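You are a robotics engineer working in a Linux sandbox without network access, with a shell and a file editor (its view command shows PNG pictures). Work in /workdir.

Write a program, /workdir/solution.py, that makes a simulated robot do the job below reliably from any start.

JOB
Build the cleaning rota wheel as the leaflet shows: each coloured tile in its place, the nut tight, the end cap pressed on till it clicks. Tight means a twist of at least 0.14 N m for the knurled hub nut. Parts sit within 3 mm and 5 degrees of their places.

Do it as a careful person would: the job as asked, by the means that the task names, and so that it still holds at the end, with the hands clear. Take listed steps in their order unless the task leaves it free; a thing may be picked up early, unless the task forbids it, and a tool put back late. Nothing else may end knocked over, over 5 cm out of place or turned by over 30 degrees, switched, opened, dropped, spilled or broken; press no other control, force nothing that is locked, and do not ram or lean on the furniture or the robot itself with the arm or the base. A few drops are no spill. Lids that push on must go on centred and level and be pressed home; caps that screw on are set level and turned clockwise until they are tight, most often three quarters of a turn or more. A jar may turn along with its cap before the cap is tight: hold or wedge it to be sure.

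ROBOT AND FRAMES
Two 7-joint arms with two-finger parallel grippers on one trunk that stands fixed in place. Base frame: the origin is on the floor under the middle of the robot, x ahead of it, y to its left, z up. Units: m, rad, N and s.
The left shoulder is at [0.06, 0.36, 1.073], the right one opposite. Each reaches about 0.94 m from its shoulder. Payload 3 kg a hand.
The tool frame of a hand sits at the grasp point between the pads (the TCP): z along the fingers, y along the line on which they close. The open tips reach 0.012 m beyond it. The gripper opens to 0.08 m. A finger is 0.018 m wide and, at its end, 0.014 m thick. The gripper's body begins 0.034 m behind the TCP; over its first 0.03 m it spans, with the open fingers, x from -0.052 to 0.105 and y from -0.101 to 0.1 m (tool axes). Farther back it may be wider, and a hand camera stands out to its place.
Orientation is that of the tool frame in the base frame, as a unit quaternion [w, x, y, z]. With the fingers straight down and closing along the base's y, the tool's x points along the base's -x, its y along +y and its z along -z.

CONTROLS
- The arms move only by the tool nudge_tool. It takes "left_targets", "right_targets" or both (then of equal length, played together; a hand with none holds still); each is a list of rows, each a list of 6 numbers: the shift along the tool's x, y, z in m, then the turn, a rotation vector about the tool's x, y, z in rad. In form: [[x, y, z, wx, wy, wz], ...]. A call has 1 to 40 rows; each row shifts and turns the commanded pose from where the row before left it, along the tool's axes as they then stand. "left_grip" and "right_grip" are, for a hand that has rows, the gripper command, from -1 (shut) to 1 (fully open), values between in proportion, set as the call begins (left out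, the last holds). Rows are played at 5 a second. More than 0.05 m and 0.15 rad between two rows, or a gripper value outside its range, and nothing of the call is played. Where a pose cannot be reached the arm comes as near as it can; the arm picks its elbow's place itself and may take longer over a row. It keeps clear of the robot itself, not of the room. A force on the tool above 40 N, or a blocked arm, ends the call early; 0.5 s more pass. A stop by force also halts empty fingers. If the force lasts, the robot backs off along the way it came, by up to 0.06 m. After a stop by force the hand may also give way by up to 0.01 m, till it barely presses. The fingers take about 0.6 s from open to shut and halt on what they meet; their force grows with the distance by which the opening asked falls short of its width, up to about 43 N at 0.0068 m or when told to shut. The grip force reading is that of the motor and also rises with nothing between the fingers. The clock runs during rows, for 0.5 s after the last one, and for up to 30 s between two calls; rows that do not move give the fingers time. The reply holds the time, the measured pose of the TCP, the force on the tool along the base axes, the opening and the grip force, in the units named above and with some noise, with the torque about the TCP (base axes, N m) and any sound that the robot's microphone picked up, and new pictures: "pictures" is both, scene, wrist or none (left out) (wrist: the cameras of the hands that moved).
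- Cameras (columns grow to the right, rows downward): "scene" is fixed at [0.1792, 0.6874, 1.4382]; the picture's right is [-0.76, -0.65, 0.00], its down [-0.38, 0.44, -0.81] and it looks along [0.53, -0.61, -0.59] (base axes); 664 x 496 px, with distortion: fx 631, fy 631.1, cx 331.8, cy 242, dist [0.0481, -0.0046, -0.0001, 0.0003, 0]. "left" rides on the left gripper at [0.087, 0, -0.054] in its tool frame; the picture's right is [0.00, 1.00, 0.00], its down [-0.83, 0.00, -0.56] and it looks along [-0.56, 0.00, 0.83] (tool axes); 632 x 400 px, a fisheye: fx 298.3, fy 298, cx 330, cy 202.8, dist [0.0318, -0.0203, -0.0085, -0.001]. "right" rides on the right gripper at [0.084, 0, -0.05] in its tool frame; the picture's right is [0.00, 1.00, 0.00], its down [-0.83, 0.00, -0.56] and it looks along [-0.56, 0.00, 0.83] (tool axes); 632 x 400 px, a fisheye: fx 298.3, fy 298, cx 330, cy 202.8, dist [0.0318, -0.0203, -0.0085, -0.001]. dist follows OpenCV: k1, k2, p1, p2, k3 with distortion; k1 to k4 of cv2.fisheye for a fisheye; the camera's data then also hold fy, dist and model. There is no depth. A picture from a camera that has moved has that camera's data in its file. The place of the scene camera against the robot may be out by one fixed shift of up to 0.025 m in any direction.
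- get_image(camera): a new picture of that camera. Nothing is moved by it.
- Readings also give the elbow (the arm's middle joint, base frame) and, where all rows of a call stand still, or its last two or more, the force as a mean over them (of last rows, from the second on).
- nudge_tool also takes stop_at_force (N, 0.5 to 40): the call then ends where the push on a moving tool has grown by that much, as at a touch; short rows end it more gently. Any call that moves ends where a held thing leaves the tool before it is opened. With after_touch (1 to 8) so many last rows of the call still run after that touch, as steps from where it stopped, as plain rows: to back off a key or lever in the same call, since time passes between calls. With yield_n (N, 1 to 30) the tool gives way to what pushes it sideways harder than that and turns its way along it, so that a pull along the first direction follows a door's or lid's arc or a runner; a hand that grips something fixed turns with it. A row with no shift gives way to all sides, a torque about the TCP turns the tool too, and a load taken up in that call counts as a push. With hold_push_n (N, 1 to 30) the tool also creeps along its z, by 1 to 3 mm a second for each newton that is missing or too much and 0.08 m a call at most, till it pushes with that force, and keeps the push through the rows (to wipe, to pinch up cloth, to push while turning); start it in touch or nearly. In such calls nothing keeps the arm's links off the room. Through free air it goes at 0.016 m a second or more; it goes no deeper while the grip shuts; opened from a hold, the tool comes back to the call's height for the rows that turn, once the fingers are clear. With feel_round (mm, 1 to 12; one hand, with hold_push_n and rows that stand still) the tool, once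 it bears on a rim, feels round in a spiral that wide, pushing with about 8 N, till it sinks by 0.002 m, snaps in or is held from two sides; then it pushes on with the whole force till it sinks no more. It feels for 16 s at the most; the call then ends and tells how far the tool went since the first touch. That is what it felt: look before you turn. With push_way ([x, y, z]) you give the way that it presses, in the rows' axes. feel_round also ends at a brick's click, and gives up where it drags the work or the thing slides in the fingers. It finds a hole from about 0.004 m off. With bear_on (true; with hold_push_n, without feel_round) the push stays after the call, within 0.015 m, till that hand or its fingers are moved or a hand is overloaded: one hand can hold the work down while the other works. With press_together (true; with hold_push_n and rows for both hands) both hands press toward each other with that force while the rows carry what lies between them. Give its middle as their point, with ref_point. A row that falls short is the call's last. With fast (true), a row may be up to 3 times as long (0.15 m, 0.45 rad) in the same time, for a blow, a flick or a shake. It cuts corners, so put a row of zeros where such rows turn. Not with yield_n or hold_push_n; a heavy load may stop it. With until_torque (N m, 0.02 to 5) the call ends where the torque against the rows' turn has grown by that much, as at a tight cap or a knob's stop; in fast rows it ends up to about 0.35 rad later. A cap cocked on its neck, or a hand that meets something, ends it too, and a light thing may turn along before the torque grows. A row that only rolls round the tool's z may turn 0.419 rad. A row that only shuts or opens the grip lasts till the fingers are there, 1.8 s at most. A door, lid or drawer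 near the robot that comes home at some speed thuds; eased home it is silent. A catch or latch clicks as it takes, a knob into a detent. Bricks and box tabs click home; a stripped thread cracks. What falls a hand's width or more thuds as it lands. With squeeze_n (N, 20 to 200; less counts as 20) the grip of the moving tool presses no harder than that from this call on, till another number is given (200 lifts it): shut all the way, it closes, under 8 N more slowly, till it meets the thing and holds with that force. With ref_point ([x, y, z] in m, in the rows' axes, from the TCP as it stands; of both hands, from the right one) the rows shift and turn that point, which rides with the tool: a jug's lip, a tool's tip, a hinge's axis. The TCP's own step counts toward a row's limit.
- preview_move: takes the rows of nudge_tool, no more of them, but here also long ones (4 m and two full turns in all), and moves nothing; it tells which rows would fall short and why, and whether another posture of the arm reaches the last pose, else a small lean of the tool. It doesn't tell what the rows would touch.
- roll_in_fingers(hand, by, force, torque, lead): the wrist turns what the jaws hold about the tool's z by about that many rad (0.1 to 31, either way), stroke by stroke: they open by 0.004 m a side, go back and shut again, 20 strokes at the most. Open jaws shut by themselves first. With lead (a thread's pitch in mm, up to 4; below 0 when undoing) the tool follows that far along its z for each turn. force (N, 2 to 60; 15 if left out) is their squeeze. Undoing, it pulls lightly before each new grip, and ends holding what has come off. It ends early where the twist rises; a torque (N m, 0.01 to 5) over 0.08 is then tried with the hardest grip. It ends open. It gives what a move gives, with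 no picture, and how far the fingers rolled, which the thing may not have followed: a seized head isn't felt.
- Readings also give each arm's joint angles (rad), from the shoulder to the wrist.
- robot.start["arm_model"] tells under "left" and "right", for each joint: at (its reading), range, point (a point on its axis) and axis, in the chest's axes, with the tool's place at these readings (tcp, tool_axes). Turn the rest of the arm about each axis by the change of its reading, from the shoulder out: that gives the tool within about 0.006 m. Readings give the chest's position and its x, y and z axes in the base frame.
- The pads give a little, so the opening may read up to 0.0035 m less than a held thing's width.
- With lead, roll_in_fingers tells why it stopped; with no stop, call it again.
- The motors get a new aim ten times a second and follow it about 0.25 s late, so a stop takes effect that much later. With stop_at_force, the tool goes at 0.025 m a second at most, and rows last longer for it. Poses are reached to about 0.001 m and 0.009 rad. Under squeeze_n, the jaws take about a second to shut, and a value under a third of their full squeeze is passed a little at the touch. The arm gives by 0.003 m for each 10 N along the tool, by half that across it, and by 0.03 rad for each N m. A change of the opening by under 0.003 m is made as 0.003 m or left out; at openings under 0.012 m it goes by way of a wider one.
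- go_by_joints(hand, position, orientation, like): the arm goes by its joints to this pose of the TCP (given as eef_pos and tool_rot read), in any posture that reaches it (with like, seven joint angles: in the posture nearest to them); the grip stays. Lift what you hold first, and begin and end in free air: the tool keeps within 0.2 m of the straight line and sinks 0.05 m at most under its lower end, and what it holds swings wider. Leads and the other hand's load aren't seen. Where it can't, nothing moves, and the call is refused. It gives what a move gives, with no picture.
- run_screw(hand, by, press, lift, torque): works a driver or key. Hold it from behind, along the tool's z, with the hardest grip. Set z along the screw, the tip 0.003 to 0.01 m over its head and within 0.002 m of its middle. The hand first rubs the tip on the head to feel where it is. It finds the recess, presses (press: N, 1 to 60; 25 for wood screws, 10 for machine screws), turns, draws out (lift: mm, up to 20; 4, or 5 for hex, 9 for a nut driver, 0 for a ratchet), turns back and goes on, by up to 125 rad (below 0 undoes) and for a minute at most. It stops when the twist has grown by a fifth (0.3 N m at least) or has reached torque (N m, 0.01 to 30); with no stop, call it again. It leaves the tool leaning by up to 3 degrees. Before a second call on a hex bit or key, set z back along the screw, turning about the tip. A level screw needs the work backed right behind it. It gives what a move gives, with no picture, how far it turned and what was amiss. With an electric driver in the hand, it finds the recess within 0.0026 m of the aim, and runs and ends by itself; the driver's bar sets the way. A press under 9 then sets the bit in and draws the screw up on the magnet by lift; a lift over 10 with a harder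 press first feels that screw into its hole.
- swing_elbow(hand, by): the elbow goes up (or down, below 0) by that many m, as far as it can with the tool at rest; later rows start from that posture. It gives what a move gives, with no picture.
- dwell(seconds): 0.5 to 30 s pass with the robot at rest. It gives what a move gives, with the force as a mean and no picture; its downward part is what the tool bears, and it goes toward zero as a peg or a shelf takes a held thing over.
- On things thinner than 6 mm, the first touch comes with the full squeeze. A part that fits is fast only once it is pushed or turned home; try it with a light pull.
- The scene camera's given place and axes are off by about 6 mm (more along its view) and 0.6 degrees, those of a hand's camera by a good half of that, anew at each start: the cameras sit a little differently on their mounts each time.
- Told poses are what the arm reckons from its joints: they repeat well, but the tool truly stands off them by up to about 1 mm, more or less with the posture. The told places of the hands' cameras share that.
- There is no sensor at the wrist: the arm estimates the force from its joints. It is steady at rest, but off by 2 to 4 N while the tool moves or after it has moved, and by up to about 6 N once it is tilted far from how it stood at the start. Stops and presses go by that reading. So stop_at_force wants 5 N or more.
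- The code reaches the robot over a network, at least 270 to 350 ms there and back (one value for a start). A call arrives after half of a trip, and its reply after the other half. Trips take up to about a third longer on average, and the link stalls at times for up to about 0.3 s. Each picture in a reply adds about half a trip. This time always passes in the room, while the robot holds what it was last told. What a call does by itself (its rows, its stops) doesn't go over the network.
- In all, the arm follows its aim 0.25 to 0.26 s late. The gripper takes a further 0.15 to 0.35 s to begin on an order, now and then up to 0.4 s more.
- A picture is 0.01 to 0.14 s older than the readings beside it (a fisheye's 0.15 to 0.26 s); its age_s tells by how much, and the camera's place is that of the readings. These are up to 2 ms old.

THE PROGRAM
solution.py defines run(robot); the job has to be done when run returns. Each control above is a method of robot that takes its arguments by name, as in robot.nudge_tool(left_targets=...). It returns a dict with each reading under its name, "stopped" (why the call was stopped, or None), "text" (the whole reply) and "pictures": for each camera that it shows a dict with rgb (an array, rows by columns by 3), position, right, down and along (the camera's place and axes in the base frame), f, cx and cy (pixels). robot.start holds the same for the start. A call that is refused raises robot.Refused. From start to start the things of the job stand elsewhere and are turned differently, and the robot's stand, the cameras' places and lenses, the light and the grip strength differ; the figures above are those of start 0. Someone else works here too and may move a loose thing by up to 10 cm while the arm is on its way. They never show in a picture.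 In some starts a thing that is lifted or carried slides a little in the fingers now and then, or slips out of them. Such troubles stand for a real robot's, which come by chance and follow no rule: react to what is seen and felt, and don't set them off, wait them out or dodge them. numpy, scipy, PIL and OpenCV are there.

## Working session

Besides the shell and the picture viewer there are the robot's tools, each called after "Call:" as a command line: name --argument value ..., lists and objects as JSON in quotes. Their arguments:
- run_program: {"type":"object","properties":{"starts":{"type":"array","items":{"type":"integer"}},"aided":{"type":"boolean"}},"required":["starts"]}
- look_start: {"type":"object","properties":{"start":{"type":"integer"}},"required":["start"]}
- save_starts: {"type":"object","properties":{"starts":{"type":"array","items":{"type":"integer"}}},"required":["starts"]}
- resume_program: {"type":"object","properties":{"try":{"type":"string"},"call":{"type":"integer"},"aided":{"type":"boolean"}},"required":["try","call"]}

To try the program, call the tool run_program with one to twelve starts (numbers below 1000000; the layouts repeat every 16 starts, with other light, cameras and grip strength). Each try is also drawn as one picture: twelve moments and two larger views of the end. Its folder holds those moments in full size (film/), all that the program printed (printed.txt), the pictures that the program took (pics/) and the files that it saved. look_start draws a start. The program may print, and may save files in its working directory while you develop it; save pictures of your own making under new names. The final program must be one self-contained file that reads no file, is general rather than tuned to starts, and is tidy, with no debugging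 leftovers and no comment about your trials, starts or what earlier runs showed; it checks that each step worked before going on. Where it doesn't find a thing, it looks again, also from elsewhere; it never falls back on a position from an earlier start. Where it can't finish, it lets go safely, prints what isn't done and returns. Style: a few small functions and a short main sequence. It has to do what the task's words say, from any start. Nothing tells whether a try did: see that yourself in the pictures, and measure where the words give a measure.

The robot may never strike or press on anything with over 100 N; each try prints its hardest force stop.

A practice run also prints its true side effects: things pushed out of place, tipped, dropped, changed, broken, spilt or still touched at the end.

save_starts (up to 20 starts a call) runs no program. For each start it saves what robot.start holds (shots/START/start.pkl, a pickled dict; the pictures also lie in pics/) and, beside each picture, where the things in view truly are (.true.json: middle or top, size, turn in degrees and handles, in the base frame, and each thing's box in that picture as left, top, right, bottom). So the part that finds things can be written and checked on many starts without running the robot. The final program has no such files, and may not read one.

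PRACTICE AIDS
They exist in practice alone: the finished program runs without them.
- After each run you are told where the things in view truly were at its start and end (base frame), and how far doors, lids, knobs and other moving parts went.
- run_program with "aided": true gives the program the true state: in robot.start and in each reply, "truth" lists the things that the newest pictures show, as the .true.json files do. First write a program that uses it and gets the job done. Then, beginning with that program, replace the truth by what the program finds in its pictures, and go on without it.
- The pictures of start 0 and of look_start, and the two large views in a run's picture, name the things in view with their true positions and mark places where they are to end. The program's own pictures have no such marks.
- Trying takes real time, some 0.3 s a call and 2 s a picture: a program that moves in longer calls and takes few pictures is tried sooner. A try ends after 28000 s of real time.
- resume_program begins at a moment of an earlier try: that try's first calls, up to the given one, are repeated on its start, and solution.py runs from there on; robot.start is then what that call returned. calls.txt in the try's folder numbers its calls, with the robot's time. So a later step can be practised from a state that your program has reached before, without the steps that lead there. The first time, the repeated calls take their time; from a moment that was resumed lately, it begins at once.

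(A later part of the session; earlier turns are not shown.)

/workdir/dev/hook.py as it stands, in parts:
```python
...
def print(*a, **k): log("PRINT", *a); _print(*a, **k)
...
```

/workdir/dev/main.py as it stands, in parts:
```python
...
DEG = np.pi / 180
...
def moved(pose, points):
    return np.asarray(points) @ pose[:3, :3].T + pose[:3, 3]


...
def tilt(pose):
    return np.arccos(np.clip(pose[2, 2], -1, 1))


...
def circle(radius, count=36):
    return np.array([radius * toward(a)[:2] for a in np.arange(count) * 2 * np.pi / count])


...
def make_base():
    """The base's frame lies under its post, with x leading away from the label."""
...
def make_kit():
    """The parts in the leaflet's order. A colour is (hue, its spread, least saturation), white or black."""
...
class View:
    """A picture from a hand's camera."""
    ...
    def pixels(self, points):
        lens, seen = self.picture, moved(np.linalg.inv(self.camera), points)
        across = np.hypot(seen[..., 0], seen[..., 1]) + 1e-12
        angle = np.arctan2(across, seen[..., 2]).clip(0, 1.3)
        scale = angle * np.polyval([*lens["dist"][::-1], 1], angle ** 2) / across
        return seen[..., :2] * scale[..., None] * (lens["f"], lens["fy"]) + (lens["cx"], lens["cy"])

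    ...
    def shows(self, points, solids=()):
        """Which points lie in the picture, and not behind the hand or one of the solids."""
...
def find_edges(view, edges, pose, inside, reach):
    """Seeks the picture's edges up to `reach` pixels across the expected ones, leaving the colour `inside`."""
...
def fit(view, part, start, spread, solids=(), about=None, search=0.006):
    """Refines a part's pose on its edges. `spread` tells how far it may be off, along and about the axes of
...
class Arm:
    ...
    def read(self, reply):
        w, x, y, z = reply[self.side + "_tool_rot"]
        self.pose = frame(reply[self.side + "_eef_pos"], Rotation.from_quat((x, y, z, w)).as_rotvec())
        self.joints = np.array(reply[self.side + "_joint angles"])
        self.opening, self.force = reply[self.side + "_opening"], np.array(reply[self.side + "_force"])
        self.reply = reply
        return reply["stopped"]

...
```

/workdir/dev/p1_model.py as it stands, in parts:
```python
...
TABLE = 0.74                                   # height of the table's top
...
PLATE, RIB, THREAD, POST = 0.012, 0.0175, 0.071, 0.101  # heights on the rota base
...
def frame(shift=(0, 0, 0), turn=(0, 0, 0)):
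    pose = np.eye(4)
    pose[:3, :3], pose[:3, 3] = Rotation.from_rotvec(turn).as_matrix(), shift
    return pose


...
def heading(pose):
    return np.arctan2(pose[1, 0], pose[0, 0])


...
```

```bash
cd /workdir; cut -c1-260 runs/007_start0/log.txt
```

```text
[0] > calibrate right
[1]   . go_by l 0  t=2.6 [0.4493, 0.4203, 1.0205] F [-0.8, -1.1, -1.4] op 0.08 ('q', [-0.096, -0.407, -0.056, 2.632, -0.03, 0.913, -0.131]) 
[2]   . go_by r 0  t=5.7 [0.5603, 0.0487, 1.01] F [0.8, -1.2, -1.1] op 0.08 ('q', [0.618, 0.351, 0.075, 1.756, -0.03, 1.038, 0.703]) 
[3]   fit#1 base share=0.91 at [698.9   35.19 730.55] h=-0.6 tilt=0.3 change [ 6.9   3.19 -9.45] r[-0.28  0.17 -0.61]
[3]   fit#2 base share=0.21 at [708.52  29.79 741.82] h=-0.0 tilt=2.5 change [-4.48 -2.21  1.82] r[ 1.6   1.97 -0.03]
[3]   fit#3 base share=0.23 at [678.09  32.06 737.18] h=-1.8 tilt=3.6 change [ 7.08  0.43 -2.82] r[ 1.72 -3.13  1.24]
[4]   . go_by r 0  t=10.0 [0.6303, 0.0355, 0.9183] F [0.5, -1.1, 1.1] op 0.08 ('q', [0.564, 0.607, 0.052, 1.595, -0.035, 0.942, 0.625]) 
[5]   fit#4 base share=0.82 at [699.01  35.47 730.92] h=-0.7 tilt=0.3 change [0.11 0.27 0.38] r[-0.23  0.17 -0.04]
[6]   . go_by r 0  t=13.6 [0.682, -0.0081, 0.9099] F [-2.8, 0.6, -1.8] op 0.08 ('q', [0.37, 0.613, 0.086, 1.684, 0.665, 0.73, 1.532]) 
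[7]   . nudge r 2  t=14.9 [0.6816, -0.0078, 0.8819] F [-0.9, -0.2, 1.3] op 0.08  
[8]   fit#5 base share=0.96 at [690.73  38.23 729.61] h=-0.5 tilt=0.2 change [-8.2   2.95 -0.94] r[0.12 0.12 0.14]
[9]   . nudge r 2  t=17.6 [0.6818, -0.0069, 0.9091] F [-0.1, 1.3, -2.0] op 0.08  
[10]   . go_by r 0  t=24.7 [0.6508, 0.0053, 0.91] F [0.1, -0.3, -1.0] op 0.08 ('q', [0.559, 0.534, -0.059, 2.077, -0.305, -0.173, -2.855]) 
[11]   . nudge r 2  t=26.0 [0.6508, 0.0052, 0.8751] F [-1.4, -2.3, 0.8] op 0.08  
[12]   fit#6 base share=0.94 at [693.92  40.97 729.7 ] h=-0.4 tilt=0.2 change [-5.04  5.72 -0.84] r[ 0.24 -0.07  0.17]
[13]   . nudge r 2  t=28.7 [0.6506, 0.0053, 0.9099] F [-1.0, -1.5, -2.4] op 0.08  
[14]   . go_by r 0  t=32.2 [0.6481, -0.0652, 0.9177] F [0.0, -0.8, -1.6] op 0.08 ('q', [0.433, 0.499, 0.035, 1.777, -0.019, 0.866, -1.091]) 
[15]   fit#7 base share=0.90 at [695.56  44.27 730.98] h=-0.7 tilt=0.4 change [-3.43  9.04  0.44] r[-0.11 -0.37 -0.07]
[15] < calibrate [  1.75  -0.04 -10.7 ] r[-0.15  0.15  0.33] base [693.41  38.29 740.14] r[ 0.    0.   -0.82] cpu 1.1
[15] > calibrate left
[16]   . go_by r 0  t=36.2 [0.45, -0.3301, 1.0203] F [1.5, 1.2, -2.5] op 0.08 ('q', [0.148, -0.415, -0.072, 2.641, -0.033, 0.915, 0.105]) 
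[17]   . go_by l 0  t=38.5 [0.5596, 0.0499, 1.0096] F [-0.3, -0.4, -2.1] op 0.08 ('q', [0.478, 0.182, 0.08, 2.0, -0.021, 0.962, 0.569]) 
[18]   fit#8 base share=0.29 at [710.85  31.39 740.56] h=-0.9 tilt=0.6 change [-2.15  2.39  0.56] r[-0.57 -0.1  -0.91]
[18]   fit#9 base share=0.93 at [695.88  31.62 740.72] h=-0.9 tilt=0.6 change [3.73 2.82 0.72] r[-0.58 -0.03  2.09]
[18]   fit#10 base share=0.25 at [673.53  29.32 742.22] h=-0.8 tilt=3.2 change [2.51 0.45 2.22] r[ 3.2  -0.26  2.18]
[19]   . go_by l 0  t=42.0 [0.6264, 0.0322, 0.9176] F [-1.8, 0.8, -0.6] op 0.08 ('q', [0.466, 0.492, 0.066, 1.791, -0.044, 0.862, 0.55]) 
[20]   fit#11 base share=0.82 at [695.7   32.99 741.29] h=-0.9 tilt=0.5 change [-0.2   1.37  0.57] r[-0.53 -0.07  0.  ]
[21]   . go_by l 0  t=46.2 [0.6599, -0.0194, 0.9177] F [-0.9, 1.3, -1.7] op 0.08 ('q', [0.951, 0.723, -0.497, 1.499, 0.38, 1.019, 1.93]) 
[22]   fit#12 base share=0.89 at [698.54  40.89 741.12] h=-0.9 tilt=0.6 change [2.52 9.31 0.4 ] r[ 0.09 -0.64 -0.01]
[23]   . go_by l 0  t=49.8 [0.678, 0.0728, 0.9101] F [-0.9, 1.4, -1.1] op 0.08 ('q', [0.248, 0.538, 0.126, 1.805, 0.66, 0.728, 1.435]) 
[24]   . nudge l 2  t=51.1 [0.6783, 0.0735, 0.8816] F [-1.2, 0.6, 0.4] op 0.08  
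[25]   fit#13 base share=0.97 at [698.1   40.46 739.95] h=-0.5 tilt=0.6 change [ 2.08  8.87 -0.78] r[ 0.14 -0.63  0.37]
[26]   . nudge l 2  t=53.7 [0.6779, 0.0731, 0.9097] F [-1.6, 1.4, -1.8] op 0.08  
[27]   . go_by l 0  t=60.5 [0.6459, 0.0572, 0.9098] F [-1.7, 1.7, -0.7] op 0.08 ('q', [0.548, 0.468, -0.155, 2.194, -0.436, -0.232, -2.719]) 
[28]   . nudge l 2  t=61.9 [0.6457, 0.0577, 0.8755] F [-3.6, -0.2, -0.9] op 0.08  
[29]   fit#14 base share=0.96 at [693.66  43.74 739.63] h=-0.5 tilt=0.6 change [-2.41 12.08 -1.09] r[ 0.54 -0.23  0.45]
[30]   . nudge l 2  t=64.4 [0.6454, 0.0585, 0.9093] F [-2.7, 0.0, -1.9] op 0.08  
[31]   . go_by l 0  t=67.7 [0.6423, 0.1279, 0.9181] F [-0.8, -0.1, -2.3] op 0.08 ('q', [0.325, 0.415, 0.059, 1.913, -0.037, 0.813, -1.166]) 
[32]   fit#15 base share=0.93 at [687.59  35.68 740.55] h=-0.9 tilt=0.5 change [-8.35  3.93 -0.17] r[-0.19  0.45  0.05]
[32] < calibrate [ 2.44 -1.92 -0.64] r[0.1  0.61 0.07] base [693.25  38.36 740.19] r[ 0.    0.   -0.59] cpu 1.0
[32] > survey
[33]   . go_by l 0  t=72.2 [0.7034, 0.28, 1.0079] F [-2.4, -1.3, -2.1] op 0.08 ('q', [0.159, 0.206, -0.068, 2.217, -0.342, 0.113, -2.719]) 
[34]   fit#16 red tile share=0.98 at [757.18 269.41 739.98] h=-179.0 tilt=0.0 change [-1.14  0.68 -0.02] r[-0.    0.   -3.02]
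[34]   fit#17 red tile share=0.51 at [757.55 249.61 739.98] h=0.9 tilt=0.0 change [ 1.55 -0.39 -0.02] r[-0.    0.    0.91]
[34]   fit#18 red tile share=0.51 at [756.81 287.9  739.97] h=1.3 tilt=0.0 change [ 2.49 -2.47 -0.03] r[ 0.    0.   -6.72]
[34]   fit#19 yellow tile share=1.00 at [598.35 328.44 740.1 ] h=151.7 tilt=0.0 change [-2.81  0.27  0.1 ] r[ 0.01  0.03 -0.32]
[34]   fit#20 yellow tile share=0.12 at [584.44 318.92 740.  ] h=-36.2 tilt=0.0 change [-2.23  4.4  -0.  ] r[-0.   -0.   -4.16]
[34]   fit#21 yellow tile share=0.04 at [605.39 351.37 740.02] h=-22.2 tilt=0.0 change [0.71 1.82 0.02] r[0.   0.   1.77]
[34]   fit#22 blue tile share=0.99 at [ 675.14 -191.82  739.96] h=180.0 tilt=0.1 change [-1.43 -4.09 -0.04] r[ 0.06  0.01 -4.05]
[34]   fit#23 blue tile share=0.55 at [ 675.03 -172.76  739.95] h=-0.0 tilt=0.0 change [ 3.03  3.24 -0.05] r[-0.01 -0.01 -0.  ]
[34]   fit#24 blue tile share=0.56 at [ 675.02 -211.11  739.94] h=0.3 tilt=0.0 change [ 3.02  4.89 -0.06] r[-0.01 -0.    0.26]
[34]   fit#25 purple tile share=0.99 at [ 594.16 -202.54  739.93] h=167.5 tilt=0.0 change [-0.14 -9.7  -0.07] r[ 0.03  0.   -0.52]
[34]   fit#26 purple tile share=0.56 at [ 596.24 -192.79  739.98] h=-12.9 tilt=0.0 change [ 2.33 -0.47 -0.02] r[-0.   -0.   -4.91]
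[34]   fit#27 purple tile share=0.65 at [ 586.74 -234.46  739.99] h=-13.2 tilt=0.0 change [ 1.39 -2.16 -0.01] r[-0.    0.    2.78]
[34]   fit#28 green tile share=0.92 at [688.29 269.99 739.99] h=179.3 tilt=0.0 change [-2.14 -2.15 -0.01] r[-0.    0.01  3.32]
[34]   fit#29 green tile share=0.47 at [688.52 291.29 739.91] h=-0.9 tilt=0.0 change [ 2.52  1.29 -0.09] r[-0.   -0.01 -0.89]
[34]   fit#30 green tile share=0.55 at [688.02 248.37 739.96] h=-0.3 tilt=0.0 change [ 2.02  0.37 -0.04] r[-0.   -0.01 -0.28]
[34]   fit#31 orange tile share=1.00 at [ 762.55 -174.79  739.96] h=179.8 tilt=0.0 change [-0.05 -7.23 -0.04] r[0.04 0.   3.77]
[34]   fit#32 orange tile share=0.56 at [ 762.54 -160.86  739.98] h=-0.4 tilt=0.0 change [ 0.54  1.14 -0.02] r[ 0.01  0.   -0.41]
[34]   fit#33 orange tile share=0.57 at [ 762.43 -196.05  739.96] h=-0.1 tilt=0.0 change [-1.57  5.95 -0.04] r[ 0.01 -0.   -0.06]
[34]   fit#34 spacer bush share=1.00 at [ 854.05 -136.69  739.98] h=0.0 tilt=0.0 change [ 2.05 -0.69 -0.02] r[0.01 0.01 0.  ]
[34]   fit#35 spacer bush share=0.25 at [ 939.13 -195.33  739.97] h=0.0 tilt=0.0 change [ 1.13  0.67 -0.03] r[0. 0. 0.]
[34]   fit#36 spacer bush share=0.36 at [1000.09 -266.68  739.97] h=0.0 tilt=0.0 change [ 0.09  3.32 -0.03] r[-0. -0.  0.]
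[34]   fit#37 room number wheel share=1.00 at [884.96 345.66 740.  ] h=-0.6 tilt=0.0 change [ 0.96 -0.34  0.  ] r[-0.   -0.03 -0.64]
[34]   fit#38 room number wheel share=0.21 at [1018.61 -231.5   739.95] h=1.9 tilt=0.0 change [ 0.61  4.5  -0.05] r[ 0.01 -0.02  1.87]
[34]   fit#39 room number wheel share=0.10 at [898.57 332.28 739.97] h=-0.1 tilt=0.0 change [-1.43 -1.72 -0.03] r[-0.    0.   -0.13]
[34]   fit#40 week disc share=0.86 at [ 837.96 -286.45  740.06] h=0.0 tilt=0.0 change [ 3.96 -8.45  0.06] r[0.   0.01 0.  ]
[34]   fit#41 week disc share=0.27 at [ 816.08 -280.58  740.04] h=-0.0 tilt=0.0 change [ 2.08 -6.58  0.04] r[-0.  0. -0.]
[34]   fit#42 week disc share=0.89 at [ 838.32 -286.79  739.96] h=0.0 tilt=0.0 change [-11.68   3.21  -0.04] r[-0.  0.  0.]
[34]   fit#43 brass collar share=1.00 at [863.11 217.36 739.98] h=0.0 tilt=0.0 change [ 1.11  1.36 -0.02] r[ 0. -0.  0.]
[34]   fit#44 brass collar share=0.21 at [ 949.77 -183.05  739.99] h=-0.0 tilt=0.0 change [-2.23  0.95 -0.01] r[-0.01 -0.   -0.  ]
[34]   fit#45 brass collar share=0.27 at [ 963.98 -193.92  739.95] h=0.0 tilt=0.0 change [-2.02  6.08 -0.05] r[-0. -0.  0.]
[34]   fit#46 hub nut share=0.96 at [ 840.31 -211.05  740.02] h=0.0 tilt=0.0 change [ 0.31 -9.05  0.02] r[0.02 0.   0.  ]
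[34]   fit#47 hub nut share=0.24 at [726.05 303.96 740.  ] h=-0.0 tilt=0.0 change [6.05 1.96 0.  ] r[ 0.  0. -0.]
[34]   fit#48 hub nut share=0.96 at [ 840.33 -211.39  739.89] h=0.0 tilt=0.0 change [ 0.33 10.61 -0.11] r[0.01 0.   0.  ]
[34]   fit#49 end cap share=0.00 at [ 574. -304.  740.] h=0.0 tilt=0.0 change [0. 0. 0.] r[0. 0. 0.]
[34]   fit#50 end cap share=0.38 at [ 770.74 -128.37  739.99] h=-0.0 tilt=0.0 change [ 0.74  1.63 -0.01] r[-0. -0. -0.]
[34]   fit#51 end cap share=0.67 at [ 944.94 -166.73  740.04] h=0.0 tilt=0.0 change [-1.06 -6.73  0.04] r[0. 0. 0.]
[34] < survey {'red': [757.0, 269.0], 'yellow': [598.0, 328.0], 'blue': [675.0, -192.0], 'purple': [594.0, -203.0], 'green': [688.0, 270.0], 'orange': [763.0, -175.0], 'spacer': [854.0, -137.0], 'wheel': [885.0, 346.0], 'disc': [838.0, -287.0], 'collar': [863.
[34] > mount red tile
[34] > best_plan red tile
[34] < best_plan left take [0.76 0.29 0.76] aim -89->-91 lean 30 back 0.016 open 0.055 lift 0.04 seating True goal [0.61 0.04] cost 2.5 q [ 0.15  0.66 -0.19  1.56  0.75  1.06  1.16] cpu 0.2
[35]   . go_by l 0  t=92.4 [0.7571, 0.2855, 0.9103] F [-1.5, 0.8, -0.2] op 0.08 ('q', [0.148, 0.667, -0.19, 1.557, 0.752, 1.059, 1.157]) 
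[36]   . nudge l 4  t=94.0 [0.7567, 0.285, 0.8124] F [-0.4, 2.7, -0.6] op 0.08  
[37]   . nudge l 1 {'left_grip': 0.375} t=95.5 [0.7564, 0.2849, 0.8119] F [-0.3, 2.6, -0.5] op 0.055  
[38]   fit#52 red tile share=0.82 at [756.52 268.41 739.66] h=-179.1 tilt=0.0 change [ 0.68  0.98 -0.32] r[-0.    0.   -0.09]
[39]   . nudge l 2  t=98.1 [0.7566, 0.2843, 0.7844] F [-2.0, 1.7, 1.7] op 0.055  
[40]   . nudge l 5 {'stop_at_force': 9} t=100.0 [0.7555, 0.2847, 0.762] F [-1.9, 2.6, 1.8] op 0.055  
[41]   . nudge l 1 {'left_grip': -1.0} t=102.0 [0.7556, 0.2847, 0.7621] F [-1.9, 2.7, 1.6] op 0.043  
[42]   fit#53 red tile share=0.64 at [756.23 268.27 738.94] h=-179.2 tilt=0.6 change [-0.49  0.14 -0.72] r[ 0.6   0.1  -0.05] held [ 2.7  -0.49 28.27]
[43]   . nudge l 17  t=107.5 [0.6116, 0.0541, 0.8049] F [-1.1, 2.9, -1.1] op 0.043  
[44]   fit#54 red tile share=0.66 at [612.27  37.97 780.83] h=179.8 tilt=0.6 change [-0.31  0.04 -0.74] r[-1.18  0.19 -0.08] held [ 2.38 -0.8  28.93]
[44]   fit#55 base share=0.93 at [693.42  38.27 740.5 ] h=-0.6 tilt=0.1 change [ 0.18 -0.09  0.31] r[ 0.08 -0.01  0.02]
[45]   . nudge l 1 {'stop_at_force': 10} t=110.1 [0.6111, 0.0561, 0.7966] F [-0.6, 2.2, 0.3] op 0.043  
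[46]   . nudge l 1 {'stop_at_force': 10} t=111.2 [0.6112, 0.0562, 0.7954] F [-0.6, 1.5, 0.0] op 0.043  
[47]   . nudge l 1 {'stop_at_force': 10} t=112.3 [0.6101, 0.0556, 0.7967] F [-0.1, 2.0, -0.6] op 0.043  
[48]   . nudge l 1 {'stop_at_force': 10} t=113.4 [0.6115, 0.0553, 0.7967] F [-0.8, 2.3, -0.5] op 0.043  
[49]   . nudge l 1 {'stop_at_force': 10} t=114.6 [0.6107, 0.0562, 0.7955] F [-0.4, 2.1, 0.3] op 0.043  
[50]   fit#56 red tile share=0.65 at [611.23  39.56 772.35] h=179.3 tilt=0.3 change [-0.15 -0.21  0.59] r[-0.54 -0.01 -0.09] held [ 2.5  -0.94 28.31]
[50]   fit#57 base share=0.93 at [693.38  38.35 740.61] h=-0.5 tilt=0.1 change [-0.04  0.08  0.12] r[-0.    0.04  0.04]
[51]   . nudge l 2 {'stop_at_force': 10} t=117.3 [0.61, 0.0558, 0.7832] F [-1.4, 2.4, 1.0] op 0.043  
[52]   . nudge l 1 {'stop_at_force': 10} t=118.4 [0.6101, 0.0557, 0.7834] F [-1.5, 2.4, 0.9] op 0.043  
[53]   . nudge l 1 {'stop_at_force': 10} t=119.4 [0.6117, 0.0559, 0.7833] F [-2.2, 3.0, 0.0] op 0.043  
[54]   . nudge l 1 {'stop_at_force': 10} t=120.5 [0.6098, 0.0562, 0.7829] F [-1.7, 2.4, -1.0] op 0.043  
[55]   . nudge l 1 {'stop_at_force': 10} t=121.5 [0.6102, 0.055, 0.7828] F [-1.6, 2.8, -1.0] op 0.043  
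[56]   . nudge l 1 {'stop_at_force': 10} t=122.7 [0.6109, 0.0562, 0.7834] F [-1.9, 2.7, -0.6] op 0.043  
[57]   . nudge l 4 {'stop_at_force': 6} t=124.3 [0.6107, 0.0559, 0.7769] F [-1.4, 1.8, 1.2] op 0.043  
[58]   . nudge l 1 {'left_grip': 0.325} t=126.1 [0.6106, 0.056, 0.7769] F [-1.6, 2.2, 0.6] op 0.053  
[59]   . nudge l 2  t=127.4 [0.6105, 0.0561, 0.8209] F [-1.0, 1.3, -1.1] op 0.053  
[59] > seated red tile left
[60]   fit#58 base share=0.89 at [693.33  38.23 740.41] h=-0.6 tilt=0.1 change [-0.05 -0.12 -0.21] r[ 0.    0.04 -0.03]
[60]   fit#59 red tile share=0.81 at [610.99  38.89 753.67] h=179.3 tilt=1.1 change [0.1  0.13 1.16] r[-1.02  0.24 -0.13]
[60] < seated True [0.1  0.13 1.16] r[-1.02  0.24 -0.13] cpu 0.1
[60] < mount checkpoint 60 cpu 0.5
[60] > mount yellow tile
[60] > best_plan yellow tile
[60] < best_plan left take [0.6  0.33 0.76] aim 62->180 lean 15 back 0.000 open 0.060 lift 0.04 seating False goal [0.75 0.42] cost 3.0 q [ 0.05  0.19  0.04  2.31 -0.46  0.59 -1.6 ] cpu 1.5
[61]   . nudge l 4  t=131.9 [0.6103, 0.0566, 0.9094] F [-1.2, 1.6, -0.7] op 0.053  
[62]   . go_by l 0  t=136.9 [0.5983, 0.3288, 0.9095] F [-1.4, -2.8, -1.6] op 0.053 ('q', [0.086, 0.188, 0.003, 2.314, -0.454, 0.578, -1.6]) 
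[63]   . nudge l 4  t=138.6 [0.5982, 0.3279, 0.8126] F [-2.5, -0.5, -0.9] op 0.053  
[64]   . nudge l 1 {'left_grip': 0.5} t=139.9 [0.5978, 0.3283, 0.812] F [-2.3, -0.8, -0.8] op 0.06  
[65]   fit#60 yellow tile share=0.97 at [597.53 328.35 739.78] h=151.6 tilt=0.0 change [ 0.68  0.48 -0.32] r[ 0.01  0.03 -0.08]
[66]   . nudge l 2  t=142.5 [0.5973, 0.3283, 0.783] F [-1.6, -1.1, -0.3] op 0.06  
[67]   . nudge l 5 {'stop_at_force': 9} t=144.3 [0.5979, 0.3283, 0.7617] F [-1.5, -0.8, 0.5] op 0.06  
[68]   . nudge l 1 {'left_grip': -1.0} t=146.3 [0.5979, 0.3284, 0.7616] F [-1.4, -0.7, 0.6] op 0.043  
[69]   fit#61 yellow tile share=0.93 at [597.68 327.88 738.76] h=151.6 tilt=0.3 change [-0.07  0.34 -1.02] r[0.14 0.2  0.02] held [-6.52  0.07 21.9 ]
[70]   . nudge l 26  t=153.7 [0.7512, 0.4191, 0.7921] F [-1.5, -0.4, 0.3] op 0.043  
[71]   . nudge l 6 {'stop_at_force': 7} t=155.8 [0.7512, 0.4205, 0.7627] F [-1.4, -0.3, -0.7] op 0.043  
[72]   . nudge l 1 {'left_grip': 0.325} t=157.4 [0.7512, 0.4205, 0.7627] F [-1.7, -0.2, -0.9] op 0.053  
[73]   . nudge l 2  t=158.7 [0.7511, 0.4202, 0.8073] F [-0.4, 1.7, -1.3] op 0.053  
[73] > best_plan yellow tile
[73] < best_plan left take [0.74 0.42 0.76] aim 0->-31 lean 30 back 0.016 open 0.060 lift 0.04 seating True goal [ 0.65 -0.03] cost 0.4 q [-0.28  0.47  0.18  2.08 -0.12  0.08 -3.17] cpu 0.1
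[74]   . nudge l 5  t=160.7 [0.7502, 0.4204, 0.9102] F [-0.2, 1.2, -2.0] op 0.053  
[75]   . go_by l 0  t=165.8 [0.7358, 0.4205, 0.91] F [-1.3, -0.1, -2.2] op 0.053 ('q', [-0.33, 0.482, 0.216, 2.075, -0.237, 0.077, -3.074]) 
[76]   . nudge l 4  t=167.7 [0.7358, 0.4203, 0.8122] F [-2.5, -2.1, -1.2] op 0.053  
[77]   . nudge l 1 {'left_grip': 0.5} t=169.2 [0.7356, 0.4205, 0.8125] F [-2.6, -2.1, -1.0] op 0.06  
[78]   fit#62 yellow tile share=0.99 at [753.02 420.12 739.88] h=-90.0 tilt=0.0 change [ 0.46  1.17 -0.12] r[-0.03 -0.01 -0.09]
[79]   . nudge l 2  t=171.8 [0.7373, 0.4205, 0.785] F [-3.0, 0.0, -0.1] op 0.06  
[80]   . nudge l 5 {'stop_at_force': 9} t=173.7 [0.7373, 0.4198, 0.762] F [-4.3, -0.8, 0.6] op 0.06  
[81]   . nudge l 1 {'left_grip': -1.0} t=175.9 [0.7373, 0.4196, 0.762] F [-4.1, -0.2, -0.3] op 0.043  
[82]   fit#63 yellow tile share=0.77 at [752.94 419.82 738.68] h=-90.1 tilt=0.2 change [-0.33 -0.08 -1.21] r[-0.14  0.1  -0.08] held [ 1.87 -0.33 28.02]
[83]   . nudge l 27  t=183.5 [0.6389, -0.0254, 0.8042] F [-2.5, 1.1, -0.7] op 0.043  
[84]   fit#64 yellow tile share=0.85 at [651.57 -32.07 780.2 ] h=-120.3 tilt=3.5 change [-0.18 -1.04 -0.31] r[-3.04  0.2  -0.17] held [ 0.81 -0.51 27.76]
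[84]   fit#65 base share=0.91 at [693.    38.64 740.5 ] h=-0.6 tilt=0.0 change [-0.34  0.41  0.09] r[-0.08 -0.05 -0.01]
[85]   . nudge l 1 {'stop_at_force': 10} t=186.2 [0.6372, -0.0245, 0.7949] F [-2.6, 1.4, 0.4] op 0.043  
[86]   fit#66 yellow tile share=0.88 at [651.58 -32.3  772.52] h=-120.6 tilt=0.3 change [-0.12  0.36  0.23] r[-0.16  0.02  0.09] held [ 1.24 -0.63 27.77]
[86]   fit#67 base share=0.93 at [693.17  38.46 740.63] h=-0.6 tilt=0.0 change [ 0.18 -0.17  0.13] r[ 0.01 -0.01 -0.01]
[87]   . nudge l 2 {'stop_at_force': 10} t=188.9 [0.6371, -0.0241, 0.7837] F [-2.3, 0.6, 0.3] op 0.043  
[88]   . nudge l 1 {'stop_at_force': 10} t=189.9 [0.6369, -0.0237, 0.7819] F [-2.3, 0.2, 0.5] op 0.043  
[89]   . nudge l 1 {'stop_at_force': 10} t=191.1 [0.637, -0.0255, 0.7833] F [-2.9, 0.0, -0.3] op 0.043  
[90]   . nudge l 1 {'stop_at_force': 10} t=192.2 [0.637, -0.0242, 0.7818] F [-2.6, -0.8, 0.3] op 0.043  
[91]   . nudge l 4 {'stop_at_force': 6} t=194.2 [0.6371, -0.0243, 0.7764] F [-2.5, 0.5, 1.9] op 0.043  stopped in row 4 (left hand): the force on the tool changed by as much as was asked; the commanded pose now lies on the row's line, as far along as the tool 
[92]   . nudge l 1 {'left_grip': 0.325} t=195.7 [0.6369, -0.0246, 0.7765] F [-2.7, 0.8, 0.4] op 0.053  
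[93]   . nudge l 2  t=197.0 [0.6369, -0.0246, 0.8206] F [-2.9, 1.1, -1.1] op 0.053  
[93] > seated yellow tile left
[94]   fit#68 base share=0.85 at [693.1   38.64 740.34] h=-0.6 tilt=0.0 change [-0.08  0.18 -0.28] r[-0.01  0.04 -0.01]
[94]   fit#69 yellow tile share=0.86 at [651.29 -32.07 753.12] h=-121.0 tilt=0.9 change [-0.1  -0.    0.75] r[-0.68  0.59 -0.41]
[94] < seated True [-0.1  -0.    0.75] r[-0.68  0.59 -0.41] cpu 0.1
[94] < mount checkpoint 94 cpu 2.1
[94] > mount blue tile
[94] > best_plan blue tile
[94] < best_plan right take [ 0.68 -0.18  0.76] aim 270->389 lean 25 back 0.016 open 0.060 lift 0.04 seating True goal [ 0.73 -0.03] cost 1.1 q [ 0.76  0.6  -0.44  1.7  -0.19  1.06 -1.09] cpu 0.1
[95]   . nudge l 4  t=200.2 [0.6369, -0.0242, 0.91] F [-2.2, 1.0, -1.9] op 0.053  
[96]   . go_by l 0  t=205.2 [0.4507, 0.4201, 1.0202] F [-0.6, -0.1, -0.5] op 0.053 ('q', [-0.115, -0.398, -0.038, 2.625, -0.017, 0.918, -0.14]) 
[97]   . go_by r 0  t=208.0 [0.6755, -0.1759, 0.9102] F [1.3, -1.2, -1.9] op 0.08 ('q', [0.771, 0.609, -0.45, 1.7, -0.176, 1.054, -1.094]) 
[98]   . nudge r 4  t=209.7 [0.6751, -0.1755, 0.8123] F [2.5, -1.6, -0.6] op 0.08  
[99]   . nudge r 1 {'right_grip': 0.5} t=211.2 [0.6749, -0.1756, 0.8121] F [2.7, -1.9, -1.4] op 0.06  
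[100]   fit#70 blue tile share=0.87 at [ 674.15 -194.2   739.58] h=179.8 tilt=0.0 change [ 0.98  2.38 -0.38] r[ 0.02  0.02 -0.15]
[101]   . nudge r 2  t=213.7 [0.6744, -0.1783, 0.7834] F [1.7, -0.5, -0.3] op 0.06  
[102]   . nudge r 5 {'stop_at_force': 9} t=215.6 [0.6741, -0.1783, 0.7621] F [0.5, -1.8, -1.4] op 0.06  
[103]   . nudge r 1 {'right_grip': -1.0} t=217.6 [0.6742, -0.178, 0.7619] F [0.5, -0.8, -1.4] op 0.043  
[104]   fit#71 blue tile share=0.75 at [ 674.04 -193.99  739.27] h=179.8 tilt=0.1 change [ 0.15 -0.21 -0.31] r[0.08 0.05 0.  ] held [ 4.86  0.15 27.28]
[105]   . nudge r 30  t=225.8 [0.7188, -0.0411, 0.8053] F [-1.1, -1.4, -2.6] op 0.043  
[106]   fit#72 blue tile share=0.48 at [732.76 -33.58 780.9 ] h=-61.1 tilt=0.6 change [ 0.31 -0.17 -1.84] r[-0.01 -0.03 -0.12] held [ 3.92  0.46 28.88]
[106] PRINT the blue tile is no longer held as it was
[106] Traceback (most recent call last):
  File "solution.py", line 1095, in run
    try: _run(_Spy(robot))
         ~~~~^^^^^^^^^^^^^
  File "solution.py", line 1025, in run
    mount(bench, kit[name])
    ~~~~~^^^^^^^^^^^^^^^^^^
  File "solution.py", line 1075, in g
    r = f(*a, **k)
  File "solution.py", line 984, in mount
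    (lay_tile if part.is_tile else thread_ring)(bench, plan, held)
    ~~~~~~~~~~~~~~~~~~~~~~~~~~~~~~~~~~~~~~~~~~~^^^^^^^^^^^^^^^^^^^
  File "solution.py", line 924, in lay_tile
    held, goal = line_up(bench, plan, held, 0.02)
                 ~~~~~~~^^^^^^^^^^^^^^^^^^^^^^^^^
  File "solution.py", line 910, in line_up
    held = measure_held(view, part, held)
  File "solution.py", line 902, in measure_held
    raise Trouble(f"the {part.name} is no longer held as it was")
<run_path>.Trouble: the blue tile is no longer held as it was
```

View /workdir/runs/007_start0/film.png

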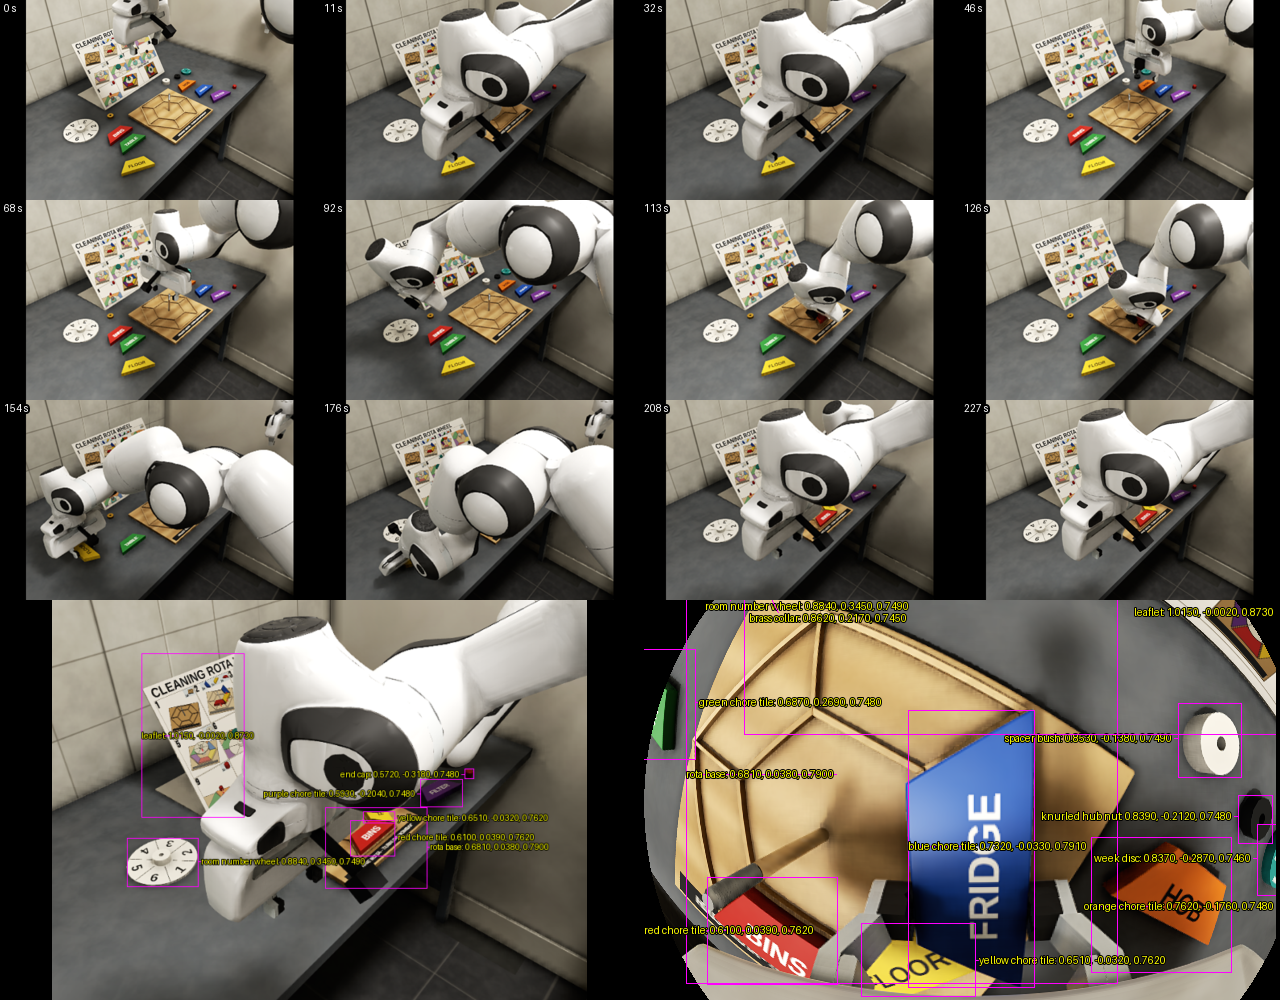

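```bash
cd /workdir; cat > dev/fv.py <<'E'
"""python3 dev/fv.py run fitno [fitno...] : refit with current code and draw"""
import sys,pickle,json,time,types,glob
exec(open('/workdir/dev/main.py').read())
np.set_printoptions(precision=2,suppress=True,linewidth=200)
PARTS={p.name:p for p in [make_base(),*make_kit().values()]}
def rundir(r): return glob.glob(f'/workdir/runs/{int(r):03d}_*')[0]
def loadview(r,name):
    v=pickle.load(open(f'{rundir(r)}/fits/{name}.pkl','rb'))
    view=View(v['picture'],types.SimpleNamespace(pose=v['tool'],opening=v['opening'],mount_error=v['err'])); view.truth=v['truth']
    return view
def load(r,n):
    f=pickle.load(open(f'{rundir(r)}/fits/f{int(n):04d}.pkl','rb'))
    return f,loadview(r,f['view'])
def draw(view,part,poses,solids=(),S=2):
    im=cv2.resize(view.rgb.clip(0,255).astype(np.uint8),None,fx=S,fy=S,interpolation=cv2.INTER_CUBIC)
    for pose,c in zip(poses,[(0,255,255),(255,0,255),(0,255,0)]):
        P=moved(pose,part.edges[:,:3]); ok=view.shows(P,solids)
        for p in view.pixels(P[ok]): cv2.circle(im,(int(round((p[0]+.5)*S-.5)),int(round((p[1]+.5)*S-.5))),1,c,-1)
    return im
if __name__=='__main__':
    ims=[]
    for n in sys.argv[2:]:
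        f,view=load(sys.argv[1],n); part=PARTS[f['name']]
        pose,share=fit(view,part,f['start'],f['spread'],f['solids'],f['about'],f['search'])
        print(n,f['name'],'was %.2f now %.2f'%(f['share'],share),pose[:3,3]*1e3,'tilt %.1f'%(tilt(pose)/DEG))
        ims.append(draw(view,part,[f['start'],pose],f['solids'],2 if len(sys.argv)<5 else 1))
    if len(ims)>2:
        ims+= [ims[0]*0]*(len(ims)%2); ims=[np.hstack(ims[i:i+2]) for i in range(0,len(ims),2)]
    cv2.imwrite('/tmp/v.png',np.vstack(ims)[...,::-1])
E
python3 dev/fv.py 7 56 59; python3 - <<'E'
import pickle
v=pickle.load(open('/workdir/runs/007_start0/fits/v0106.pkl','rb'))
for t in v['truth'] if isinstance(v['truth'],list) else v['truth'].items(): print(t)
E
```

```text
56 red tile was 0.65 now 0.65 [611.23  39.56 772.35] tilt 0.3
59 red tile was 0.81 now 0.81 [610.99  38.89 753.67] tilt 1.1
{'name': 'rota base', 'centre': [0.681, 0.038, 0.79], 'size': [0.26, 0.252, 0.101], 'yaw': -91.0, 'tilt': 0, 'foot_top_z': [0.74, 0.841]}
{'name': 'red chore tile', 'centre': [0.61, 0.039, 0.762], 'size': [0.115, 0.044, 0.016], 'yaw': -91.0, 'tilt': 0, 'foot_top_z': [0.754, 0.77]}
{'name': 'yellow chore tile', 'centre': [0.651, -0.032, 0.762], 'size': [0.115, 0.044, 0.016], 'yaw': -31.0, 'tilt': 0, 'foot_top_z': [0.754, 0.77]}
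{'name': 'blue chore tile', 'centre': [0.732, -0.033, 0.791], 'size': [0.115, 0.044, 0.016], 'yaw': 29.0, 'tilt': 1, 'foot_top_z': [0.783, 0.8]}
{'name': 'orange chore tile', 'centre': [0.762, -0.176, 0.748], 'size': [0.115, 0.044, 0.016], 'yaw': -90.0, 'tilt': 0, 'foot_top_z': [0.74, 0.756]}
{'name': 'green chore tile', 'centre': [0.687, 0.269, 0.748], 'size': [0.115, 0.044, 0.016], 'yaw': -91.0, 'tilt': 0, 'foot_top_z': [0.74, 0.756]}
{'name': 'purple chore tile', 'centre': [0.593, -0.204, 0.748], 'size': [0.115, 0.044, 0.016], 'yaw': -102.0, 'tilt': 0, 'foot_top_z': [0.74, 0.756]}
{'name': 'spacer bush', 'centre': [0.853, -0.138, 0.749], 'size': [0.038, 0.038, 0.018], 'yaw': -113.0, 'tilt': 0, 'foot_top_z': [0.74, 0.758]}
{'name': 'room number wheel', 'centre': [0.884, 0.345, 0.749], 'size': [0.132, 0.132, 0.019], 'yaw': -83.0, 'tilt': 0, 'foot_top_z': [0.74, 0.759]}
{'name': 'week disc', 'centre': [0.837, -0.287, 0.746], 'size': [0.054, 0.054, 0.012], 'yaw': -86.0, 'tilt': 0, 'foot_top_z': [0.74, 0.752]}
{'name': 'brass collar', 'centre': [0.862, 0.217, 0.745], 'size': [0.026, 0.026, 0.01], 'yaw': -108.0, 'tilt': 0, 'foot_top_z': [0.74, 0.75]}
{'name': 'knurled hub nut', 'centre': [0.839, -0.212, 0.748], 'size': [0.032, 0.032, 0.016], 'yaw': -88.0, 'tilt': 0, 'foot_top_z': [0.74, 0.756]}
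{'name': 'end cap', 'centre': [0.572, -0.318, 0.748], 'size': [0.018, 0.018, 0.017], 'yaw': -55.0, 'tilt': 0, 'foot_top_z': [0.74, 0.757]}
{'name': 'leaflet', 'centre': [1.015, -0.002, 0.873], 'size': [0.42, 0.193, 0.265], 'yaw': -88.0, 'tilt': 0, 'foot_top_z': [0.74, 1.005]}
```

View /tmp/v.png

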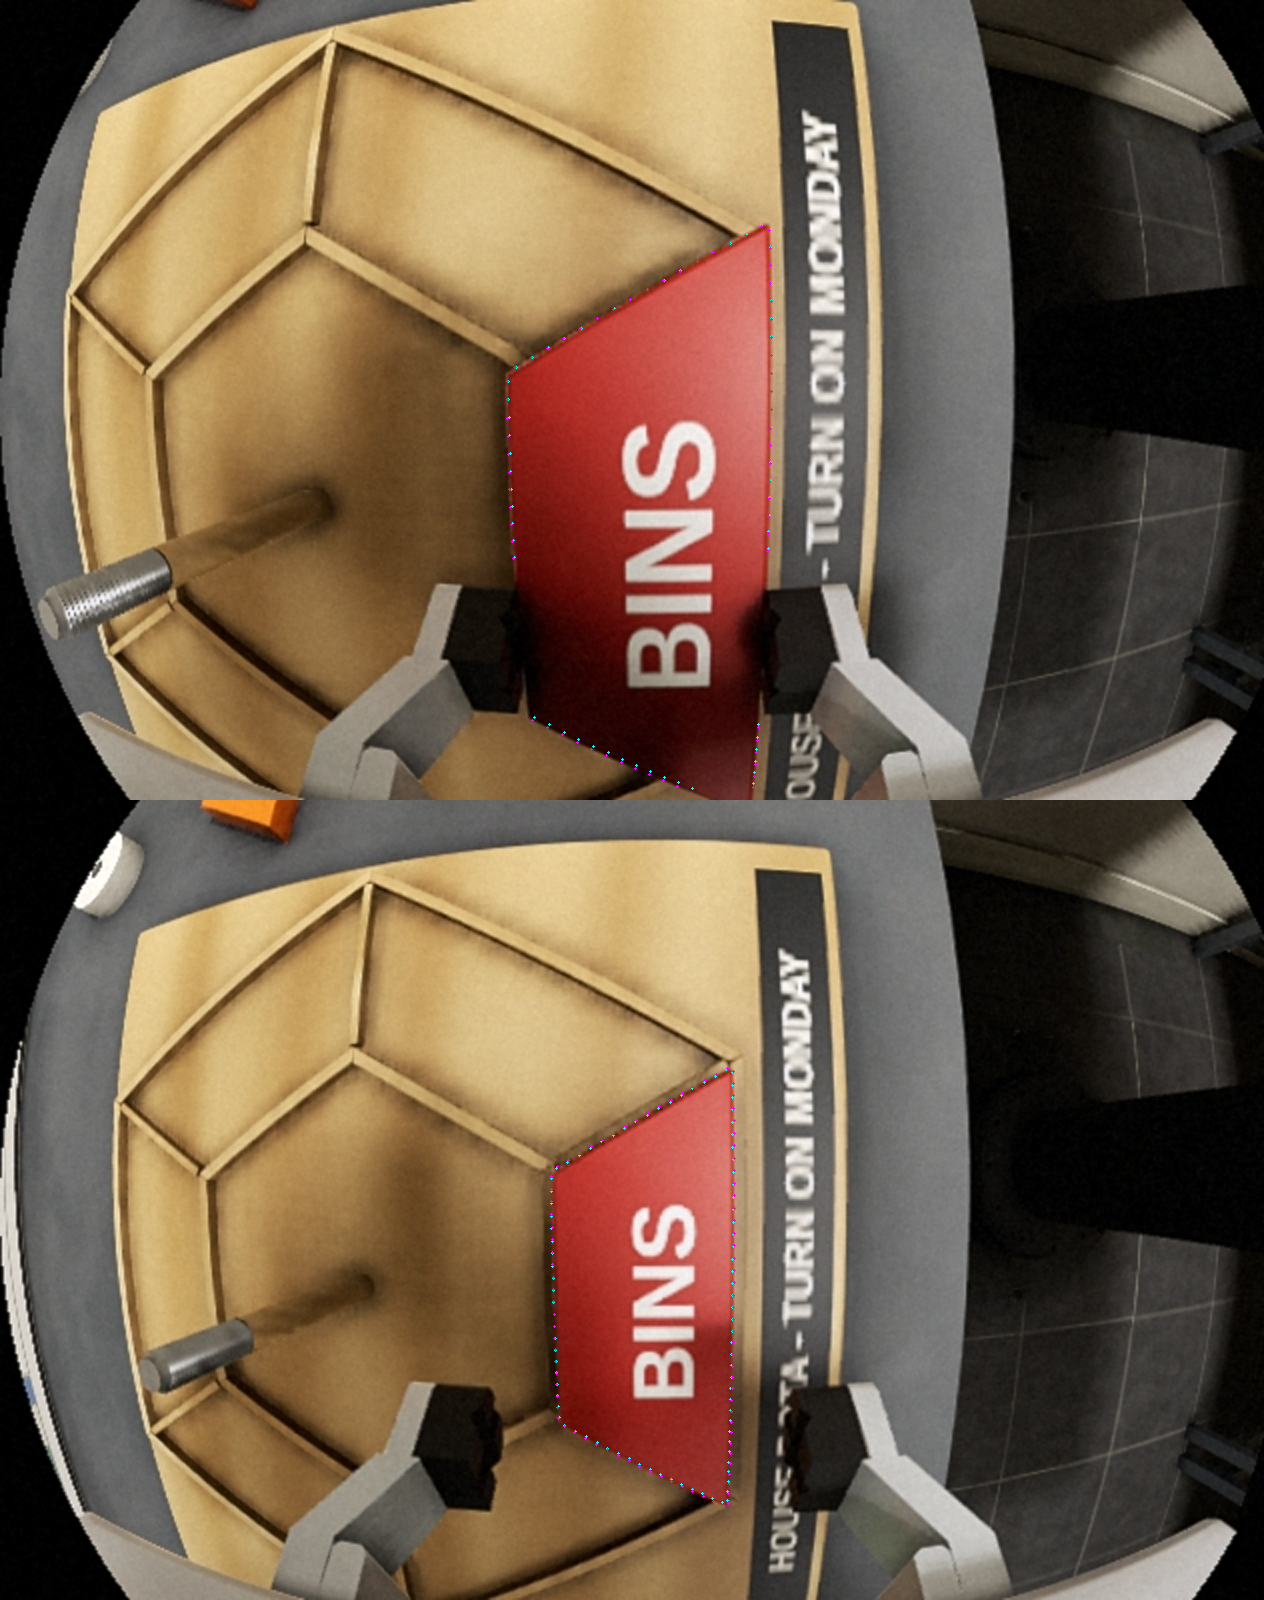

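```bash
cd /workdir; cat > dev/t_geo.py <<'E'
exec(open('dev/fv.py').read().split("if __name__")[0])
from scipy.optimize import least_squares
base=PARTS['base']
E=base.edges
kind=np.where(E[:,2]>PLATE+1e-4,2,np.where((E[:,0]>-0.136)&(E[:,0]<-0.114)&(abs(E[:,1])<0.1215),1,0))
def run_side(r,nums,tiles):
    obs=[]
    for n in nums:
        f,view=load(r,n); pose=f['pose']
        ok=view.shows(moved(pose,E[:,:3]),f['solids'])
        px,ac,found=find_edges(view,E[ok],pose,None,2)
        m=np.sum((view.pixels(moved(pose,E[ok,:3]))-px)*ac,1); good=found&(abs(m)<1)
        obs.append((view,E[ok][good],kind[ok][good],px[good],ac[good]))
    class A: pass
    def res(p,split=False):
        err=frame(p[:3],p[3:6]); out=[]
        for i,(view,e,k,px,ac) in enumerate(obs):
            view.arm.mount_error=err
            d=p[16+6*i:22+6*i]
            stand=frame((p[6],p[7],TABLE),(0,0,p[8]))@frame(d[:3],d[3:])
            P=e[:,:3].copy(); P[:,2]=p[9:12][k]; P[:,:2]+=e[:,3:5]*p[12:15][k][:,None]
            out.append((np.sum((view.pixels(moved(stand,P))-px)*ac,1)+p[15])/0.5)
            out.append(d/np.repeat((0.0003,0.001),3))
        return np.concatenate(out)
    p=np.r_[np.zeros(6),pose[:2,3],heading(pose),.012,.012,.0175,0,0,0,0,np.zeros(6*len(obs))]
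    s=least_squares(res,p,x_scale=1e-3,loss='soft_l1'); p=s.x
    C=np.linalg.inv(s.jac.T@s.jac); sd=np.sqrt(np.diag(C))
    print('mount',p[:3]*1e3,p[3:6]/DEG,'base',p[6:8]*1e3,p[8]/DEG,'z plate,label,rib',p[9:12]*1e3,'+-',sd[9:12]*1e3,'grow',p[12:15]*1e3,'bias px %.2f'%p[15],'rms',np.std(s.fun)*.5)
    print(np.round(p[16:].reshape(-1,6)[:,:3]*1e3,2).tolist())
run_side(7,[1,4,5,6,7],[])
run_side(7,[9,11,12,13,14,15],[])
run_side(7,[9,11,12,13,14,15,55,57,58,65,67,68],[])
E
python3 dev/t_geo.py
```

```text
mount [  1.66   0.55 -12.77] [-0.15  0.16  0.3 ] base [693.08  37.95] -0.7860760200385805 z plate,label,rib [13.85 14.03 19.59] +- [0.78 0.78 0.78] grow [ 0.03 -0.28 -0.25] bias px 0.24 rms 0.262131615051378
[[0.16, 0.0, -0.46], [-0.19, 0.02, 0.05], [-0.07, 0.02, 0.25], [0.0, -0.19, 0.08], [0.09, 0.14, -0.07]]
mount [ 2.49 -1.61 -1.63] [0.1  0.61 0.08] base [693.13  38.42] -0.608935753378057 z plate,label,rib [12.75 12.9  18.62] +- [0.57 0.57 0.57] grow [ 0.09 -0.29 -0.24] bias px 0.23 rms 0.252221091372067
[[0.28, -0.14, -0.78], [-0.06, 0.04, 0.31], [-0.02, 0.04, -0.23], [-0.02, -0.08, 0.06], [-0.14, 0.04, 0.18], [0.03, 0.09, 0.03]]
mount [ 2.65 -1.64 -1.38] [0.12 0.6  0.13] base [693.11  38.43] -0.6554346796474456 z plate,label,rib [12.79 12.62 18.58] +- [0.48 0.49 0.48] grow [ 0.18 -0.18 -0.09] bias px 0.11 rms 0.2529220914525183
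[[0.27, -0.1, -1.0], [-0.0, 0.12, 0.08], [-0.11, 0.02, -0.45], [-0.1, -0.21, -0.13], [-0.04, -0.11, 0.01], [0.1, 0.04, -0.16], [0.16, -0.07, 0.17], [0.11, 0.03, 0.28], [0.07, -0.11, 0.05], [-0.23, 0.17, 0.13], [-0.08, 0.02, 0.25], [-0.12, 0.22, -0.01]]
```

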